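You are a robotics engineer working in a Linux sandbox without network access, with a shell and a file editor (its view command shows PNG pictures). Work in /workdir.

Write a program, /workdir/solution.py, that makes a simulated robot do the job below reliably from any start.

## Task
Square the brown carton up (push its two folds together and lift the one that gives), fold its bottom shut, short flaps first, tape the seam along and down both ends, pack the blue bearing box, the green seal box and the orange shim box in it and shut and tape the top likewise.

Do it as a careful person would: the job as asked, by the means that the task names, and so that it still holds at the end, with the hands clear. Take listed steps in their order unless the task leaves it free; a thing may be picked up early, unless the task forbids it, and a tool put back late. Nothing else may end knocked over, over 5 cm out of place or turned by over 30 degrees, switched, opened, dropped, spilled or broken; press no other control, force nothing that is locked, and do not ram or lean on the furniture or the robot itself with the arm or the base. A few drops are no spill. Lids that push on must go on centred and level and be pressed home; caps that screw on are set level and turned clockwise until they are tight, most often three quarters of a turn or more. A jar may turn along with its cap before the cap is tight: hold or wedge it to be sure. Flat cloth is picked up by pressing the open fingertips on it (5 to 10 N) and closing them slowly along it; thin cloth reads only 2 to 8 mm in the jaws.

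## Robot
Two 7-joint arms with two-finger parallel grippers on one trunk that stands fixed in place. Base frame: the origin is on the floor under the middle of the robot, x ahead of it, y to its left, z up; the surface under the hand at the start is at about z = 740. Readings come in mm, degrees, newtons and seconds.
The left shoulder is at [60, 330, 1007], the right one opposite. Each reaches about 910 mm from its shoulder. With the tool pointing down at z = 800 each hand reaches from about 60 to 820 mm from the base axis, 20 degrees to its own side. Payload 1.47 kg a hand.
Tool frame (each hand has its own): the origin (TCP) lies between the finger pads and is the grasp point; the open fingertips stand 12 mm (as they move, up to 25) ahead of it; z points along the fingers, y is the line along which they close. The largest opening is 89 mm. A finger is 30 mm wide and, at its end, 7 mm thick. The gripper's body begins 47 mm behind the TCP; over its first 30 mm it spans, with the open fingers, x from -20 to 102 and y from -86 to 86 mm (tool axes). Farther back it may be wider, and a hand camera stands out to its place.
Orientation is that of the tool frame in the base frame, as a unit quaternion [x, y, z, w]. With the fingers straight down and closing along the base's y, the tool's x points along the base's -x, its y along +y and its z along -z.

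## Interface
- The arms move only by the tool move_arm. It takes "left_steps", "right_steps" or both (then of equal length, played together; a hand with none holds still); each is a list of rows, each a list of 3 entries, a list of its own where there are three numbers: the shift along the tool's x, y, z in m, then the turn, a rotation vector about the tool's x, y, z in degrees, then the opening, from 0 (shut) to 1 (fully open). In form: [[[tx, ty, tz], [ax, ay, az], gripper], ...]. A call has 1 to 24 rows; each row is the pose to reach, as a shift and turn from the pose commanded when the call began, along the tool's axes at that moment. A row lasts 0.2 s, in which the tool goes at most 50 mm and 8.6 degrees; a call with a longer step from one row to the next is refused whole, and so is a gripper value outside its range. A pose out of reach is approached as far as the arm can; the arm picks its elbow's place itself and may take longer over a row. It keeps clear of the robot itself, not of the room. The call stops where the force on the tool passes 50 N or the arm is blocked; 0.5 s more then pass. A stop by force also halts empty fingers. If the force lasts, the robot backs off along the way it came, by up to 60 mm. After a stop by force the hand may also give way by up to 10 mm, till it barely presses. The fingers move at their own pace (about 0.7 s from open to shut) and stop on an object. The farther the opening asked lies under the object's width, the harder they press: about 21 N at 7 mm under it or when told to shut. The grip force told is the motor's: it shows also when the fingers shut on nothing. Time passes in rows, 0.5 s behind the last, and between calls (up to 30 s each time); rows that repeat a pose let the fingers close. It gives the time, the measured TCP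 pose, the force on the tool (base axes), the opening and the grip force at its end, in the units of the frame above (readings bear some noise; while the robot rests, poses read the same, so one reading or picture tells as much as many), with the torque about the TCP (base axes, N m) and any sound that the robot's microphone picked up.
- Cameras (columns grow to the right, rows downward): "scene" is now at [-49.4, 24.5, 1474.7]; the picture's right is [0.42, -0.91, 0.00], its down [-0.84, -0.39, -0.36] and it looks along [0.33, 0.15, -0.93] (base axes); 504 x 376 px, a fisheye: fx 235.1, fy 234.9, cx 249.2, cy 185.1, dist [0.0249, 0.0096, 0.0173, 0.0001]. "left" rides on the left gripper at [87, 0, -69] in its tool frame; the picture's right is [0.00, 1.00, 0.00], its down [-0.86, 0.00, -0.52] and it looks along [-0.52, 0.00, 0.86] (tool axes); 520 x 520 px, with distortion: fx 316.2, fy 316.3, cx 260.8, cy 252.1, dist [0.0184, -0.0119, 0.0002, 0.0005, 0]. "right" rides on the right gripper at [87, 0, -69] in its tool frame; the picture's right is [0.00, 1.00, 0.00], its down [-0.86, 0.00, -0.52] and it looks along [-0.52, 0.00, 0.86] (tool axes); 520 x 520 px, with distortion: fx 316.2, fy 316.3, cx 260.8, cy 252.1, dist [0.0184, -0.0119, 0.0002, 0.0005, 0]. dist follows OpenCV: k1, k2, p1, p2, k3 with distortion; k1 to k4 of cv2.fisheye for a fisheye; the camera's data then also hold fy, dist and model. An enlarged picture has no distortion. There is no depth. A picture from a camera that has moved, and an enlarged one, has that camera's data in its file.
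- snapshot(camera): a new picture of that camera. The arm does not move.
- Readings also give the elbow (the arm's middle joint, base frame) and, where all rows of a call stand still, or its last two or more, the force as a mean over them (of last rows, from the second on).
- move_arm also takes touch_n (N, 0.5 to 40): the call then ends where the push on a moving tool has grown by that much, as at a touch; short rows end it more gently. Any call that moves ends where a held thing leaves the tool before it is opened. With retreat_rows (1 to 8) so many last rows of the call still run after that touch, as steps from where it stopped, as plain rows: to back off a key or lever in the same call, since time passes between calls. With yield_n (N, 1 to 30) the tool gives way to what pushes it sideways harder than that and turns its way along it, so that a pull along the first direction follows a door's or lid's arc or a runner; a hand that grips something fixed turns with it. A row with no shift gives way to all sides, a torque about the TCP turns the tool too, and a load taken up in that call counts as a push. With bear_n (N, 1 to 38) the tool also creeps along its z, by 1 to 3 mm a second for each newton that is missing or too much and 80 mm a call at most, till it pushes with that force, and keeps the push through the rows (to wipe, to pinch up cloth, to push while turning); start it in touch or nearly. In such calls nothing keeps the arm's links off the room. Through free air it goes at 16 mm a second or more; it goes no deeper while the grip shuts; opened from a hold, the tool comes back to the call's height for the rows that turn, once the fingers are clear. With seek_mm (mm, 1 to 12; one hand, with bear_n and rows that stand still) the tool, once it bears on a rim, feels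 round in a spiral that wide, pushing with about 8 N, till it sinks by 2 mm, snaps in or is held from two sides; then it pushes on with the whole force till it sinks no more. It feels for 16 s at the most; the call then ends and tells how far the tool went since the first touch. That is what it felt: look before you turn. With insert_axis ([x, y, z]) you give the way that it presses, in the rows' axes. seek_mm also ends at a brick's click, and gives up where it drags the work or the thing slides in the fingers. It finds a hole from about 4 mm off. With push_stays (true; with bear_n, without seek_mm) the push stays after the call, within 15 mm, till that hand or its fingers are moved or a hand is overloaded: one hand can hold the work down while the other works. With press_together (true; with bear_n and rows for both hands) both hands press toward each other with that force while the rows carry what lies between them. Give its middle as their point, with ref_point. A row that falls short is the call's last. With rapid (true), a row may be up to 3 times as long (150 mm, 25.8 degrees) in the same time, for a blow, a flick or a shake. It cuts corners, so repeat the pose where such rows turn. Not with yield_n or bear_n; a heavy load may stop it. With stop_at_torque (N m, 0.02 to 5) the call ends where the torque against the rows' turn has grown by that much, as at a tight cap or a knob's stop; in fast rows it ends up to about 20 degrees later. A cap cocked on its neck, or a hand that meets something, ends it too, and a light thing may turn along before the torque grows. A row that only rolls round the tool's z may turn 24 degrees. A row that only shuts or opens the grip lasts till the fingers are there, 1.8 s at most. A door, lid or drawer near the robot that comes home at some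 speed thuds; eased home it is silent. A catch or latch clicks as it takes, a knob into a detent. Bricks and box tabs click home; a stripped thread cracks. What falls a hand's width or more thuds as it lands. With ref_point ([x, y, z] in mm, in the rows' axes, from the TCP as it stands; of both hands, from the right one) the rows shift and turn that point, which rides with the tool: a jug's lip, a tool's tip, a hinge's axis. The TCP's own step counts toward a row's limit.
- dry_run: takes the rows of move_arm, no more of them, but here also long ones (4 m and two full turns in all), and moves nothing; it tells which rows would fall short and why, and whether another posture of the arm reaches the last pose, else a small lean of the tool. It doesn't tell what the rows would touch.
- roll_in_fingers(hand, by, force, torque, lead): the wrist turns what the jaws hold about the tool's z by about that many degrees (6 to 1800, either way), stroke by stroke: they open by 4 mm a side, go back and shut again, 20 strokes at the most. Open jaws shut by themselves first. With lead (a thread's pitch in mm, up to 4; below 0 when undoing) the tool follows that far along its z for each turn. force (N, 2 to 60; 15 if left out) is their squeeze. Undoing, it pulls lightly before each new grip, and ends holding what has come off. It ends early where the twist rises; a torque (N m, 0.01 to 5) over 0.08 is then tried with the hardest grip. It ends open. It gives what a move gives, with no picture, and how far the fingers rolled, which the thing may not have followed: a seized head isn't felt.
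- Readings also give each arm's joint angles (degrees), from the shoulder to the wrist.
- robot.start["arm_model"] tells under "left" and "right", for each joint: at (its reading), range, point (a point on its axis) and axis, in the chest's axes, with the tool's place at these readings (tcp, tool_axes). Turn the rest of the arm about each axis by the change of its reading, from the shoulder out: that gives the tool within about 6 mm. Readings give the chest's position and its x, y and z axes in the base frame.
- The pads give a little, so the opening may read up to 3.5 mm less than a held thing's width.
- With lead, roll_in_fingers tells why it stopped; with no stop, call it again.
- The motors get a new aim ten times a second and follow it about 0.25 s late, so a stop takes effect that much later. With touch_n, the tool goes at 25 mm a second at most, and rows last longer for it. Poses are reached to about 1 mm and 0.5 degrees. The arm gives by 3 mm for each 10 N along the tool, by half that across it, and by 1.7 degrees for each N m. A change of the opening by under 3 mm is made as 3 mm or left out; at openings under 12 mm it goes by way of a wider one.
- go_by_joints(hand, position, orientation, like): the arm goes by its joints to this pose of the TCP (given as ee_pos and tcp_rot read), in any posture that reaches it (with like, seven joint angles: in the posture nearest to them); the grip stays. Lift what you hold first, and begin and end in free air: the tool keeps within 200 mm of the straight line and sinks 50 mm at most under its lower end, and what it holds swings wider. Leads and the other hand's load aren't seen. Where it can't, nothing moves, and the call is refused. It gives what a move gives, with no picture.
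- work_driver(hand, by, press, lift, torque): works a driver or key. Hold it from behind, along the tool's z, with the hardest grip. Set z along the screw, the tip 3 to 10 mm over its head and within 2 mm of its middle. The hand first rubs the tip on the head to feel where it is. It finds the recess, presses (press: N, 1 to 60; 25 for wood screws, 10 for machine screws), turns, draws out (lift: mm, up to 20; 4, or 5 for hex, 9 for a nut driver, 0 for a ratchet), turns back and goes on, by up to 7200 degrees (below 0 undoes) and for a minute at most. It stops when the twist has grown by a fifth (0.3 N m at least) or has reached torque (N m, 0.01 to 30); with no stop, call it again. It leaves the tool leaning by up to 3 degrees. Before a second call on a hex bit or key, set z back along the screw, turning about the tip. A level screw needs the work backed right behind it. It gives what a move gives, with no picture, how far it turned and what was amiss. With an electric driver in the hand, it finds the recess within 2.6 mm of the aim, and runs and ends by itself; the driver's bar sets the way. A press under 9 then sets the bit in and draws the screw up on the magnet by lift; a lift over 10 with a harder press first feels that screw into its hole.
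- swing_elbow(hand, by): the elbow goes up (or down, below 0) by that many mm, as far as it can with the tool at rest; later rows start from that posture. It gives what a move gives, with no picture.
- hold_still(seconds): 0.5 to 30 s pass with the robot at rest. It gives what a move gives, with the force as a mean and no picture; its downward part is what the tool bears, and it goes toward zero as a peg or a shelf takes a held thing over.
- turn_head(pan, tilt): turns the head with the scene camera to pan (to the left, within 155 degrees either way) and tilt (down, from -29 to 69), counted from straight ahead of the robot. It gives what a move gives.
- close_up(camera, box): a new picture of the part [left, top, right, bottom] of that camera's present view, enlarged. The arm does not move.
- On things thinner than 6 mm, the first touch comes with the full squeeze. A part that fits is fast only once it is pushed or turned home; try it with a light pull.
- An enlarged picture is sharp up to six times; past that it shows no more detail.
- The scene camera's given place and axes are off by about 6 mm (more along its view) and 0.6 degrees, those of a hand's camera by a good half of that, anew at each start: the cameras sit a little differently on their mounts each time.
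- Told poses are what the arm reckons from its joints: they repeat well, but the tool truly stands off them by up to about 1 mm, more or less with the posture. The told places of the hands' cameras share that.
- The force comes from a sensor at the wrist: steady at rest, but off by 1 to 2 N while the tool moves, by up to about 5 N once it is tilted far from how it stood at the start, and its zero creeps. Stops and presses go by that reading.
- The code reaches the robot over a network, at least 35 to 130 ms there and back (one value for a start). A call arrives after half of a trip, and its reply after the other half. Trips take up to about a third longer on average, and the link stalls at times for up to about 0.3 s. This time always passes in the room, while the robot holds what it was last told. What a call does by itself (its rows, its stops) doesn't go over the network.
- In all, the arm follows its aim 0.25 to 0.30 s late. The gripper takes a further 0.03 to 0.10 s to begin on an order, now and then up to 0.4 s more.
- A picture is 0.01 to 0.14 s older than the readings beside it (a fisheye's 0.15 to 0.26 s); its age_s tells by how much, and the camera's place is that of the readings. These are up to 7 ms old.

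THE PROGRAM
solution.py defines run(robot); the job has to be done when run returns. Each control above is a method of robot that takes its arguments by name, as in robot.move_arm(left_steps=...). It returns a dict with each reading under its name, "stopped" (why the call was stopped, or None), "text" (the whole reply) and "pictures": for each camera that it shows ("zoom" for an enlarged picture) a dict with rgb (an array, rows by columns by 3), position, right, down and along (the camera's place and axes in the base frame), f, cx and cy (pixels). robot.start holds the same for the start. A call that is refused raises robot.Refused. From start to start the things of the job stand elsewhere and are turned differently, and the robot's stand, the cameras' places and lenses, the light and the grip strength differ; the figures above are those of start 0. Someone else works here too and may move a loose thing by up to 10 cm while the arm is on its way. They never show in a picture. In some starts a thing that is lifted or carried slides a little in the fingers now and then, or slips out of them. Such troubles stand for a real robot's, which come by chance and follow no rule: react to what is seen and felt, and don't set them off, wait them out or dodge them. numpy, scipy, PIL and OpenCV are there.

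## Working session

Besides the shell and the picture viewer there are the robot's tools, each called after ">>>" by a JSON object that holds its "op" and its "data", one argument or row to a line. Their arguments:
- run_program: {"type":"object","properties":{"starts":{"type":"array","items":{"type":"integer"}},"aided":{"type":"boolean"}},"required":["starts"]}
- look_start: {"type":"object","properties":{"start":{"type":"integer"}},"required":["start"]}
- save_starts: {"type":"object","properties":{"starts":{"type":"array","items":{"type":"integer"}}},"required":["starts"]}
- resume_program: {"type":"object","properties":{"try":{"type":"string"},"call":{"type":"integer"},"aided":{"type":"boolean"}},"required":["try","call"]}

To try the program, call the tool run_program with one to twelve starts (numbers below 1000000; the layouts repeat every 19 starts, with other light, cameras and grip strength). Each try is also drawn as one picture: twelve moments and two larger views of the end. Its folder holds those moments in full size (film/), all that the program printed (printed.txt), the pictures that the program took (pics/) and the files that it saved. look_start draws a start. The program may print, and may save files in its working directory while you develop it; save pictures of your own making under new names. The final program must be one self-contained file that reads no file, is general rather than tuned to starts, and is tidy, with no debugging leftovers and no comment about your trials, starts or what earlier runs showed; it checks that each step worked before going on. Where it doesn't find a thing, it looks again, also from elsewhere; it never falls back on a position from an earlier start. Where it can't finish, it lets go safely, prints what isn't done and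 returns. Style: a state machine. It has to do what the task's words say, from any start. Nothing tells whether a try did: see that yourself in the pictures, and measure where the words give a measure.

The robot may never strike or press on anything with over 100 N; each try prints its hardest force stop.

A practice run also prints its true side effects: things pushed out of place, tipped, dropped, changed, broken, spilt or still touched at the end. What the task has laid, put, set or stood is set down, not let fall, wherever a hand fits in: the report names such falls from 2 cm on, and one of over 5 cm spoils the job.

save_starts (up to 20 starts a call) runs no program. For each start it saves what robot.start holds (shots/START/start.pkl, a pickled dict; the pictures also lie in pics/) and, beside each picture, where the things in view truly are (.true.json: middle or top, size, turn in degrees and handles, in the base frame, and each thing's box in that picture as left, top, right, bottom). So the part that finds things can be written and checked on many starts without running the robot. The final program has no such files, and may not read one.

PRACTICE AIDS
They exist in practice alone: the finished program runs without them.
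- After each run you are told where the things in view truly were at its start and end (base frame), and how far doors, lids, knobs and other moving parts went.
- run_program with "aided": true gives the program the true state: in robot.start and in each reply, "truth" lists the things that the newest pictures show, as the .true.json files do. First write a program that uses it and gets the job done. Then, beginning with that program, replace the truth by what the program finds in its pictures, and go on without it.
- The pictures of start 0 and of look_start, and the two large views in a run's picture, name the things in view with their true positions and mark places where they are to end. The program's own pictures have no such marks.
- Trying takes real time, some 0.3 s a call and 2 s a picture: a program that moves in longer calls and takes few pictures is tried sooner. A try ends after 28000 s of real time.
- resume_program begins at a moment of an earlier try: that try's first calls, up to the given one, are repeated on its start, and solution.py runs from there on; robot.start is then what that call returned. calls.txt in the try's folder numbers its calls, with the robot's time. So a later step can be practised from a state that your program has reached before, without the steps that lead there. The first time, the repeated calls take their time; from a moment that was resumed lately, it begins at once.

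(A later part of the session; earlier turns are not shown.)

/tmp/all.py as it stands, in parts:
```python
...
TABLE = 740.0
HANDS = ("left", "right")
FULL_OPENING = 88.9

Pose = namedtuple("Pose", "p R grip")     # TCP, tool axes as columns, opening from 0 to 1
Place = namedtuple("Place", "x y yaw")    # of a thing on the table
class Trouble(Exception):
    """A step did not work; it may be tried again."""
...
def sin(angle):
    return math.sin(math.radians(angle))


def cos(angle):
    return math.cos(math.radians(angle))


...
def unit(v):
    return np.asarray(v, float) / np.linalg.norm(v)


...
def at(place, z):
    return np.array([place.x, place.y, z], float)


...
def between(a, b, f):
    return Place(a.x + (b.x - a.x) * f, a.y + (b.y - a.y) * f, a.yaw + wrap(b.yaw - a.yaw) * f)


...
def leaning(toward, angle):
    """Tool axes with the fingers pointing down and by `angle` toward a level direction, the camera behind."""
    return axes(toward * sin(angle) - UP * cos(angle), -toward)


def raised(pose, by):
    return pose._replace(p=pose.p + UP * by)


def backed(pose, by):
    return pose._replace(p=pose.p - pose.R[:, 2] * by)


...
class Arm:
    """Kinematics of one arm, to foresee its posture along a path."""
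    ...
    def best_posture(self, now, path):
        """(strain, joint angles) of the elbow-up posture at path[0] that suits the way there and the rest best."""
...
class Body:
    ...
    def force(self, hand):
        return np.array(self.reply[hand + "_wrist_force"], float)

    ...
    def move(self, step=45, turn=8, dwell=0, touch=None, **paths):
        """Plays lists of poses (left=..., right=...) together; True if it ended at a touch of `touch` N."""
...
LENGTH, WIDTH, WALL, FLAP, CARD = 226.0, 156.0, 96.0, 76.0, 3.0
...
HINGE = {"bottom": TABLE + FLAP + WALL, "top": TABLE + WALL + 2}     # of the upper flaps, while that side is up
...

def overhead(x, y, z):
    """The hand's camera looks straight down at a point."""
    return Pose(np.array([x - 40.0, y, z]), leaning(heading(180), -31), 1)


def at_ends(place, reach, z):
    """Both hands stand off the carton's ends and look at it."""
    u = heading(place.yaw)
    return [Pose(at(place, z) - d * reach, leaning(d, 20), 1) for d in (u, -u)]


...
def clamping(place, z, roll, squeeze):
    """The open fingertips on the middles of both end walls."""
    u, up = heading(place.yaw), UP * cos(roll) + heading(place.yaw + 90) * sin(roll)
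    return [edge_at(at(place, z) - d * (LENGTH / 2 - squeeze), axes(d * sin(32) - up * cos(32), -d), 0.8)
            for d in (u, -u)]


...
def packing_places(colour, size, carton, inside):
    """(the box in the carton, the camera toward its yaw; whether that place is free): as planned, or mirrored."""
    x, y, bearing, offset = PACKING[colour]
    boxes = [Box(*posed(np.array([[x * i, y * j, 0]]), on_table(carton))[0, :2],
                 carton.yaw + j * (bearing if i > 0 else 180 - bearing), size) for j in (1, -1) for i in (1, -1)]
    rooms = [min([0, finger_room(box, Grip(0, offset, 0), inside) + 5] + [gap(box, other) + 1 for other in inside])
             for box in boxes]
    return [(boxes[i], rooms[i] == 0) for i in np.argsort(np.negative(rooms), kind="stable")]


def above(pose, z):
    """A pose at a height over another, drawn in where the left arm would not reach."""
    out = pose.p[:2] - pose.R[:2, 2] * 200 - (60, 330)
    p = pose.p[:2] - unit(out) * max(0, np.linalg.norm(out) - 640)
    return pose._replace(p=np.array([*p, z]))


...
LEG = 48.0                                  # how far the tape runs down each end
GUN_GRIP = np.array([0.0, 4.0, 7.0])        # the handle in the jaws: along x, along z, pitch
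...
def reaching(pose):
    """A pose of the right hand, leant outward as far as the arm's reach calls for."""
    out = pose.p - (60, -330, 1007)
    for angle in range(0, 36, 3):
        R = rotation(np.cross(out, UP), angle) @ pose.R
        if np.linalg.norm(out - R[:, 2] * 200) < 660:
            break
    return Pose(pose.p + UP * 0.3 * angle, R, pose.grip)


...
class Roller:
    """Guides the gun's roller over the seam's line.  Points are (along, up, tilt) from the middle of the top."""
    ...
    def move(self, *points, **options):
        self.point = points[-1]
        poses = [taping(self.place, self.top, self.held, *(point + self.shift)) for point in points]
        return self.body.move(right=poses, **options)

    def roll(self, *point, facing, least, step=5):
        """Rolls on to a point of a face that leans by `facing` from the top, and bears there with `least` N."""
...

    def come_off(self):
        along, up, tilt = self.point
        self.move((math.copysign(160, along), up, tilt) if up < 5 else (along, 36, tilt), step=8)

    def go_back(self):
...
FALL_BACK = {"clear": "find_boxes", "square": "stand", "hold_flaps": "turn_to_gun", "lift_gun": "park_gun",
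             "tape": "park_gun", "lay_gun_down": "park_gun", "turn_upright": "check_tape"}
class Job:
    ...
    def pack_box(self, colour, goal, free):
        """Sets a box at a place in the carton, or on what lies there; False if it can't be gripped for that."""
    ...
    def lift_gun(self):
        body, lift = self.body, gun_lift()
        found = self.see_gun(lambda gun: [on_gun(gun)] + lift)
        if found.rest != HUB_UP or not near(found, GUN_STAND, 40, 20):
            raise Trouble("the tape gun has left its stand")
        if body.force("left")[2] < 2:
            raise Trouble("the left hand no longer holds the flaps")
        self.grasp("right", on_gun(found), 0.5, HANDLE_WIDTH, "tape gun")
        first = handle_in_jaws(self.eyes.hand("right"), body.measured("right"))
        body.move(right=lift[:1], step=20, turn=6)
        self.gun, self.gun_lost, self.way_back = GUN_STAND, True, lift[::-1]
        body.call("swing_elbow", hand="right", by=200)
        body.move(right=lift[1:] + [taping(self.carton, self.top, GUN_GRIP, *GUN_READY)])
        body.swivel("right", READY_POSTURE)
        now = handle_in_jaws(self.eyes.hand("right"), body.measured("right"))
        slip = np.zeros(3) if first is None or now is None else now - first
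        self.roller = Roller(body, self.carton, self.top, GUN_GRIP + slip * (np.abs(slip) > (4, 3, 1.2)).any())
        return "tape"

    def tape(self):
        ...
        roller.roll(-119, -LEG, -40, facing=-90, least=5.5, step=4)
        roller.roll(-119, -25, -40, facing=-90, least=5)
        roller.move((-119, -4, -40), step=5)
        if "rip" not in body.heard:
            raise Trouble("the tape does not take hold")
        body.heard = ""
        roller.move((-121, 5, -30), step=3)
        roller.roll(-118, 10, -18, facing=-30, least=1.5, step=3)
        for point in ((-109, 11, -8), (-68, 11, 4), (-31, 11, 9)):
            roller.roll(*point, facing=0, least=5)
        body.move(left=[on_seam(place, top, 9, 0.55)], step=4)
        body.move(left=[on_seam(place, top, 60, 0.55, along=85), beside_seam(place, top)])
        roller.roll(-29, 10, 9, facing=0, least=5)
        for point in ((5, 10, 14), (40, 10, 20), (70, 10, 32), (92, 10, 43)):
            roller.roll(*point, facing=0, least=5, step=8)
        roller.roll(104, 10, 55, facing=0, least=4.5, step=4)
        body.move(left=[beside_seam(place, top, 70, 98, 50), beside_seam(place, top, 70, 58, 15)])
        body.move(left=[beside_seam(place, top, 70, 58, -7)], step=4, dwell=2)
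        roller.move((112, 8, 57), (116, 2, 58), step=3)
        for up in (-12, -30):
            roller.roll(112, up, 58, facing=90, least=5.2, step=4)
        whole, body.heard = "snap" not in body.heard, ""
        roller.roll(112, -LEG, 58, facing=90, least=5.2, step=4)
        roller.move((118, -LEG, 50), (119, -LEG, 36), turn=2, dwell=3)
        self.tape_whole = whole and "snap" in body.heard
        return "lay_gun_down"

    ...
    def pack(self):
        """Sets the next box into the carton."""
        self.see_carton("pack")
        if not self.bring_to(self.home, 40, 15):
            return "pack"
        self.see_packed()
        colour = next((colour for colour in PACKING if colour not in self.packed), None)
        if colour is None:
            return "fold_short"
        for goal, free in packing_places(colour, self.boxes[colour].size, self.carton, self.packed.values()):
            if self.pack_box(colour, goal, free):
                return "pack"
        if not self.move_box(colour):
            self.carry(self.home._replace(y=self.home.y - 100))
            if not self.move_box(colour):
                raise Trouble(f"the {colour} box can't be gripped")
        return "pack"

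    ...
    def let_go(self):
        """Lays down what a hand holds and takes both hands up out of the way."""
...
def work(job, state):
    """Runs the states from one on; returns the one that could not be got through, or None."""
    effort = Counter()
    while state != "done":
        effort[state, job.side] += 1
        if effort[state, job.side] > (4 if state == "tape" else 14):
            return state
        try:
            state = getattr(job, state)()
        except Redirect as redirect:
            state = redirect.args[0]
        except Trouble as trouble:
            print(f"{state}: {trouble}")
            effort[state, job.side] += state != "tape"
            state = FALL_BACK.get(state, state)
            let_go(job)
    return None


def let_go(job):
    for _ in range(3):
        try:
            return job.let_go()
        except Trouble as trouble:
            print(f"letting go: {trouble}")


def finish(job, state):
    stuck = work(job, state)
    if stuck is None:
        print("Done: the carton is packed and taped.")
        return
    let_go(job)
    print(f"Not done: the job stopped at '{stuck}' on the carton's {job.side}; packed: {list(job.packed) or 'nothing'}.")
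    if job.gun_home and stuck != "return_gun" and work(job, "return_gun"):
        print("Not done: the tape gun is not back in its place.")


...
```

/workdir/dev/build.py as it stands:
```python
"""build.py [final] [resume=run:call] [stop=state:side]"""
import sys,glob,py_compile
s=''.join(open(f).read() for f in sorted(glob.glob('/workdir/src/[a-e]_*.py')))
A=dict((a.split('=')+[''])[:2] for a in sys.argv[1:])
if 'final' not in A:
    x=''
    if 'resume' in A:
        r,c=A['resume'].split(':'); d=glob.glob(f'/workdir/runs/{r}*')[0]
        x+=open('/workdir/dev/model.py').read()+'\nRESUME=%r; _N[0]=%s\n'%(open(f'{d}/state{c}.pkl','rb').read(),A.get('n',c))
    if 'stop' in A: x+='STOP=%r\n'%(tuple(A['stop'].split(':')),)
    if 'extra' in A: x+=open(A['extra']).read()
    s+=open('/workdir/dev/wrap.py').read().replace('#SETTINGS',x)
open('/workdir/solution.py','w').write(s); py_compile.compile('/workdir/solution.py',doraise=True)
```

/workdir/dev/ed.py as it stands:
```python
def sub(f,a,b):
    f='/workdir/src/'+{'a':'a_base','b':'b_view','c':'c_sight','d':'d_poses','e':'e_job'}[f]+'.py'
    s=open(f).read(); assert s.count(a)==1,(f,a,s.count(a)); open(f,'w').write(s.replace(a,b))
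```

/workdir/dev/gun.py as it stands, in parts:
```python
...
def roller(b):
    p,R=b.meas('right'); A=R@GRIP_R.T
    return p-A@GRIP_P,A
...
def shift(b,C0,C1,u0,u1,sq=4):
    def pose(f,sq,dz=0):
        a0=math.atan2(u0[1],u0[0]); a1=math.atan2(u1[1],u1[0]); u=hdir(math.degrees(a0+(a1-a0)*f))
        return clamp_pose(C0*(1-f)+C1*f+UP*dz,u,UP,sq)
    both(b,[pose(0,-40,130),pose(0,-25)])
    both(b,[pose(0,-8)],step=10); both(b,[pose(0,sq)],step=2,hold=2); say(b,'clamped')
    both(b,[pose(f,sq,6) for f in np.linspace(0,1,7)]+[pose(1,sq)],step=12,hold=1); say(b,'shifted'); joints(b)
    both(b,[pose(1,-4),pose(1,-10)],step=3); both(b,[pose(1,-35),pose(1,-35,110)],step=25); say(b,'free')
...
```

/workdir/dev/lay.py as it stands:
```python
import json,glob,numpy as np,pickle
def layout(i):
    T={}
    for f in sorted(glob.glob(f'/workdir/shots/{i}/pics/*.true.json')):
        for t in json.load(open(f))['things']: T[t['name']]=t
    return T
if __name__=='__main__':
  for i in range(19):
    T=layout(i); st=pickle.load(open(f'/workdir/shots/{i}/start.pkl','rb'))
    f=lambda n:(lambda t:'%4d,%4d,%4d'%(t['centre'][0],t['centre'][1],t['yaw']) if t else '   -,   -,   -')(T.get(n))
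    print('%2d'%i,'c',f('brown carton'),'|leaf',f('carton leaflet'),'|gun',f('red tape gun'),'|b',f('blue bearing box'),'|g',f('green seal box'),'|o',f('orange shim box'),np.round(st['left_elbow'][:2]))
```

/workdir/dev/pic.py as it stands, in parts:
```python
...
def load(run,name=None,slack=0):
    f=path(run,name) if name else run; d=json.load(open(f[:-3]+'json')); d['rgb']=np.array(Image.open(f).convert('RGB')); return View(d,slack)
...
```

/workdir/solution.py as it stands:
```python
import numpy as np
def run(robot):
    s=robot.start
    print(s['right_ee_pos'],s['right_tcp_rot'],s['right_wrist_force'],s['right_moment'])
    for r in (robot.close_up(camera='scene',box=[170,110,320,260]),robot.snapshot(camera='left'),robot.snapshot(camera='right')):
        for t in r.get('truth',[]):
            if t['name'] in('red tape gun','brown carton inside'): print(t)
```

```bash
cd /workdir && cat > /tmp/e.py <<'E'
exec(open('dev/ed.py').read())
sub('e','''    def come_off(self):
        along, up, tilt = self.point
        self.move((math.copysign(160, along), up, tilt) if up < 5 else (along, 36, tilt), step=8)
''','''    def roll_off(self, start, up, tilt):
        """Rolls on till the roller drops over the end of the top, and takes that as the end's place."""
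        for along in range(start, start + 45, 4):
            self.move((along, up, tilt), step=4, dwell=2)
            if (self.body.force("right") - self.weight)[2] < 2.5:
                self.shift[0] += along - (LENGTH / 2 + 10)
                return
        raise Trouble("the end of the carton is not felt")

    def come_off(self):
        along, up, tilt = self.point
        self.shift[:] = 0
        self.move((math.copysign(160, along), up, min(tilt, 36)) if up < 5 else (along, 36, tilt), step=8)
''')
sub('e','''        for point in ((-109, 11, -8), (-68, 11, 4), (-31, 11, 9)):
            roller.roll(*point, facing=0, least=5)
''','''        roller.roll(-109, 11, -8, facing=0, least=5)
        roller.shift[0] = 0
        for point in ((-64, 11, 4), (-27, 11, 9)):
            roller.roll(*point, facing=0, least=5)
''')
sub('e','''        roller.roll(-29, 10, 9, facing=0, least=5)
        for point in ((5, 10, 14), (40, 10, 20), (70, 10, 32), (92, 10, 43)):
            roller.roll(*point, facing=0, least=5, step=8)
        roller.roll(104, 10, 55, facing=0, least=4.5, step=4)
''','''        roller.roll(-25, 10, 9, facing=0, least=5)
        for point in ((8, 10, 14), (40, 10, 20), (68, 10, 32), (86, 10, 43)):
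            roller.roll(*point, facing=0, least=5, step=8)
        roller.roll(96, 10, 55, facing=0, least=5, step=4)
''')
sub('e','''        roller.move((112, 8, 57), (116, 2, 58), step=3)
        for up in (-12, -30):
            roller.roll(112, up, 58, facing=90, least=5.2, step=4)
        whole, body.heard = "snap" not in body.heard, ""
        roller.roll(112, -LEG, 58, facing=90, least=5.2, step=4)
        roller.move((118, -LEG, 50), (119, -LEG, 36), turn=2, dwell=3)
''','''        roller.roll(100, 10, 57, facing=0, least=5, step=4)
        roller.roll_off(108, 9, 58)
        roller.move((122, 0, 58), step=4)
        for up in (-12, -30):
            roller.roll(115, up, 58, facing=90, least=5.2, step=4)
        whole, body.heard = "snap" not in body.heard, ""
        roller.roll(115, -LEG, 58, facing=90, least=5.2, step=4)
        roller.move((121, -LEG, 50), (122, -LEG, 36), turn=2, dwell=3)
''')
sub('e','''        slip = np.zeros(3) if first is None or now is None else now - first
        self.roller = Roller(body, self.carton, self.top, GUN_GRIP + slip * (np.abs(slip) > (4, 3, 1.2)).any())
''','''        slip = np.zeros(3) if first is None or now is None else now - first
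        self.roller = Roller(body, self.carton, self.top, GUN_GRIP + slip)
''')
sub('e','''        for goal, free in packing_places(colour, self.boxes[colour].size, self.carton, self.packed.values()):
            if self.pack_box(colour, goal, free):
                return "pack"
''','''        goals, free = packing_places(colour, self.boxes[colour].size, self.carton, self.packed.values())
        if any(self.pack_box(colour, goal, free) for goal in goals):
            return "pack"
''')
sub('d','''    """(the box in the carton, the camera toward its yaw; whether that place is free): as planned, or mirrored."""''',
'''    """(places for a box with the camera toward their yaw, as planned or mirrored; whether they are free)."""''')
sub('d','''    return [(boxes[i], rooms[i] == 0) for i in np.argsort(np.negative(rooms), kind="stable")]
''','''    return [box for box, room in zip(boxes, rooms) if room == max(rooms)], max(rooms) == 0
''')
sub('d','''    """A pose at a height over another, drawn in where the left arm would not reach."""
    out = pose.p[:2] - pose.R[:2, 2] * 200 - (60, 330)
    p = pose.p[:2] - unit(out) * max(0, np.linalg.norm(out) - 640)
    return pose._replace(p=np.array([*p, z]))
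''','''    """The left hand at a height over a pose."""
    return drawn_in("left", raised(pose, z - pose.p[2]))
''')
sub('d','''def overhead(x, y, z):''','''def drawn_in(hand, pose):
    """A pose, drawn level toward the shoulder where the arm would not reach it."""
    out = (backed(pose, 200).p - SHOULDERS[hand]) * (1, 1, 0)
    return pose._replace(p=pose.p - unit(out) * max(0, np.linalg.norm(out) - 640))


def overhead(x, y, z):''')
sub('d','''    return [Pose(at(place, z) - d * reach, leaning(d, 20), 1) for d in (u, -u)]''',
'''    return [drawn_in(hand, Pose(at(place, z) - d * reach, leaning(d, 20), 1)) for hand, d in zip(HANDS, (u, -u))]''')
sub('d','''    out = pose.p - (60, -330, 1007)''','''    out = pose.p - SHOULDERS["right"]''')
sub('a','''FULL_OPENING = 88.9
''','''SHOULDERS = {"left": (60, 330, 1007), "right": (60, -330, 1007)}
FULL_OPENING = 88.9
''')
sub('e','''            state = FALL_BACK.get(state, state)
            let_go(job)
''','''            if not let_go(job) and any(job.body.holds.values()):
                return state
            state = FALL_BACK.get(state, state)
''')
sub('e','''def let_go(job):
    for _ in range(3):
        try:
            return job.let_go()
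        except Trouble as trouble:
            print(f"letting go: {trouble}")
''','''def let_go(job):
    for _ in range(3):
        try:
            job.let_go()
            return True
        except Trouble as trouble:
            print(f"letting go: {trouble}")
    return False
''')
sub('e','''    if job.gun_home and stuck != "return_gun" and work(job, "return_gun"):''','''    if any(job.body.holds.values()):
        print("Not done: a hand still holds what it could not lay down.")
    elif job.gun_home and stuck != "return_gun" and work(job, "return_gun"):''')
E
python3 /tmp/e.py; cat /tmp/k2.py | head -30; cat dev/fake.py | head -40
```

```text
exec(open('/tmp/k.py').read().split("if __name__")[0])
now=np.array([30,-21,-30,104,-11,94,0.])
for ri in (1,2,3,4):
    out=[]
    for yaw in range(0,360,30):
        gun=Gun(740,-500,yaw,RESTS[ri]); r='--'
        for turn in (0,-30,30,-60,60,-90,90):
            w=tipping(gun,turn); st=arm.best_posture(now,hovering(w[0])+w)[0]
            if st<10: r=turn; break
        out.append(f'{yaw}:{r}')
    print(ri,*out)
print([ (yaw,np.round(arm.best_posture(now,hovering((w:=sliding(Gun(740,-500,yaw,HUB_UP),GUN_STAND))[0])+w)[0])) for yaw in range(0,360,20)])
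import sys,pickle,time,glob; sys.path.insert(0,'/workdir/dev')
from sv import surveys
from lay import layout
exec(compile(''.join(open(f).read() for f in sorted(glob.glob('/workdir/src/[a-e]_*.py'))),'/tmp/all.py','exec'))
open('/tmp/all.py','w').write(''.join(open(f).read() for f in sorted(glob.glob('/workdir/src/[a-e]_*.py'))))
N={'blue':'blue bearing box','green':'green seal box','orange':'orange shim box'}
def balls(arm,q,g):
    p,R,pts,ax=arm.forward(q); B=[]
    for a,b,r,n in((pts[1],pts[2],55,6),(pts[2],pts[3],52,2),(pts[3],pts[4],48,8),(pts[4],pts[6],48,3),(pts[6],p-R[:,2]*90,42,3)):
        B+=[(*(a+(b-a)*f),r) for f in np.linspace(0,1,n)]
    B=[(*b[:3],b[3]+(8 if 6<=i<=9 else 0)) for i,b in enumerate(B)]
    w=45+40*g
    for l,r in(((0,w-10,-49),12),((0,10-w,-49),12),((0,28,-66),24),((0,-28,-66),24),((86,0,-78),20),((55,0,-85),18),((-36,0,-100),20),((0,g*44+4,0),12),((0,-g*44-4,0),12)):
        B.append((*(p+R@np.array(l,float)),r))
    return np.array(B)
def gunballs(p,R):
    L=[((x,0,4),14) for x in np.linspace(-19,100,6)]+[((-78+33*cos(k),27+33*sin(k),10),26) for k in range(0,360,45)]+[((-183,-33,25),24),((-150,-20,22),24)]
    return np.array([(*(p+R@(np.array(l,float)*[1,SG,1])),r) for l,r in L])
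SG=1
def swiv(arm,q):
    P=arm.forward(q)[2]; d=unit(P[4]-P[1]); e=P[3]-P[1]; e=unit(e-d*(e@d)); u=unit(UP-d*d[2])
    return math.degrees(math.atan2(np.cross(u,e)@d,u@e))
class Fake:
    class Refused(Exception): pass
    def __init__(s,i,T):
        s.start=pickle.load(open(f'/workdir/shots/{i}/start.pkl','rb')); s.arms={h:Arm(s.start,h) for h in HANDS}
        s.q={h:np.array(s.start[h+'_joint angles'],float) for h in HANDS}; s.g=dict.fromkeys(HANDS,1.)
        s.cmd={h:s.arms[h].forward(s.q[h])[:2] for h in HANDS}; s.leaf=T.get('carton leaflet'); s.log={}; s.state=''; s.clock=0; s.calls=0; s.gun=False; s.trace=False
    def reply(s,text=''):
        r=dict(stopped=None,text=text,heard='rip snap'); s.calls+=1
        for h in HANDS:
            p,R=s.cmd[h]; r.update({h+'_ee_pos':p,h+'_tcp_rot':Rotation.from_matrix(R).as_quat(),h+'_joint angles':s.q[h],h+'_width':s.g[h]*88.9,h+'_wrist_force':[0,5 if h=='left' else -5,10]})
        if s.trace: print(s.state,s.cmd['left'][0].round(),s.q['left'].round(),s.cmd['right'][0].round(),s.q['right'].round(),s.now)
        return r
    def note(s):
        B={h:balls(s.arms[h],s.q[h],s.g[h]) for h in HANDS}; m={}
        m['links']=(np.linalg.norm(B['left'][:19,None,:3]-B['right'][None,:,:3],axis=2)-B['left'][:19,None,3]-B['right'][None,:,3]).min()
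        if s.gun: B['right']=np.vstack([B['right'],gunballs(*s.cmd['right'])])
        for h in HANDS:
            a=s.arms[h]; mg=np.minimum(s.q[h]-a.low,a.high-s.q[h]); m['lim'+h[0]]=mg.min()
```

```bash
cd /workdir && cat > /tmp/k3.py <<'E'
exec(open('dev/pic.py').read())
st=pickle.load(open('shots/0/start.pkl','rb')); arms={h:Arm(st,h) for h in HANDS}
def strain(pairs):
    return [round(min(99,arms[h].best_posture(Arm.PLAIN,[p[i] for p in pairs])[0])) for i,h in enumerate(HANDS)]
for side in ('bottom','top'):
  for base in (Place(495,-28,-60),Place(495,-30,-90)):
    o=[]
    for a in range(0,360,45):
        for turn in (-20,20):
            s=Place(base.x+100*cos(a),base.y+100*sin(a),base.yaw+turn); z=HINGE[side]+100
            h=HINGE[side]-TABLE-(48 if side=='bottom' else 35)
            hold=lambda f,sq,up=0: clamping(between(s,base,f),TABLE+h+up,0,sq)
            p=[at_ends(s,213,z),hold(0,-50,60),hold(0,-25)]+[hold(f,4,4) for f in np.linspace(0,1,7)]+[hold(1,-55,60),at_ends(base,213,z)]
            r=strain(p[:1])+strain(p)
            if max(r)>10: o.append(f'{a}/{turn}:{r}')
    print(side,base,*o)
E
time python3 /tmp/k3.py
```

```text
bottom Place(x=495, y=-28, yaw=-60) 0/20:[0, 0, 0, 99] 45/20:[0, 0, 0, 99] 90/20:[0, 0, 0, 99] 135/20:[0, 0, 21, 0] 270/20:[41, 0, 99, 0] 315/-20:[0, 0, 20, 0] 315/20:[99, 0, 99, 99]
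bottom Place(x=495, y=-30, yaw=-90)
top Place(x=495, y=-28, yaw=-60) 0/20:[0, 0, 0, 99] 45/20:[0, 0, 0, 99] 90/20:[0, 0, 0, 13] 135/20:[0, 0, 99, 0] 270/20:[15, 0, 15, 0] 315/20:[99, 0, 99, 99]
top Place(x=495, y=-30, yaw=-90)
real	0m13.330s
user	0m13.399s
sys	0m0.074s
```

```bash
cd /workdir && python3 dev/build.py
```

```text
(no output)
```

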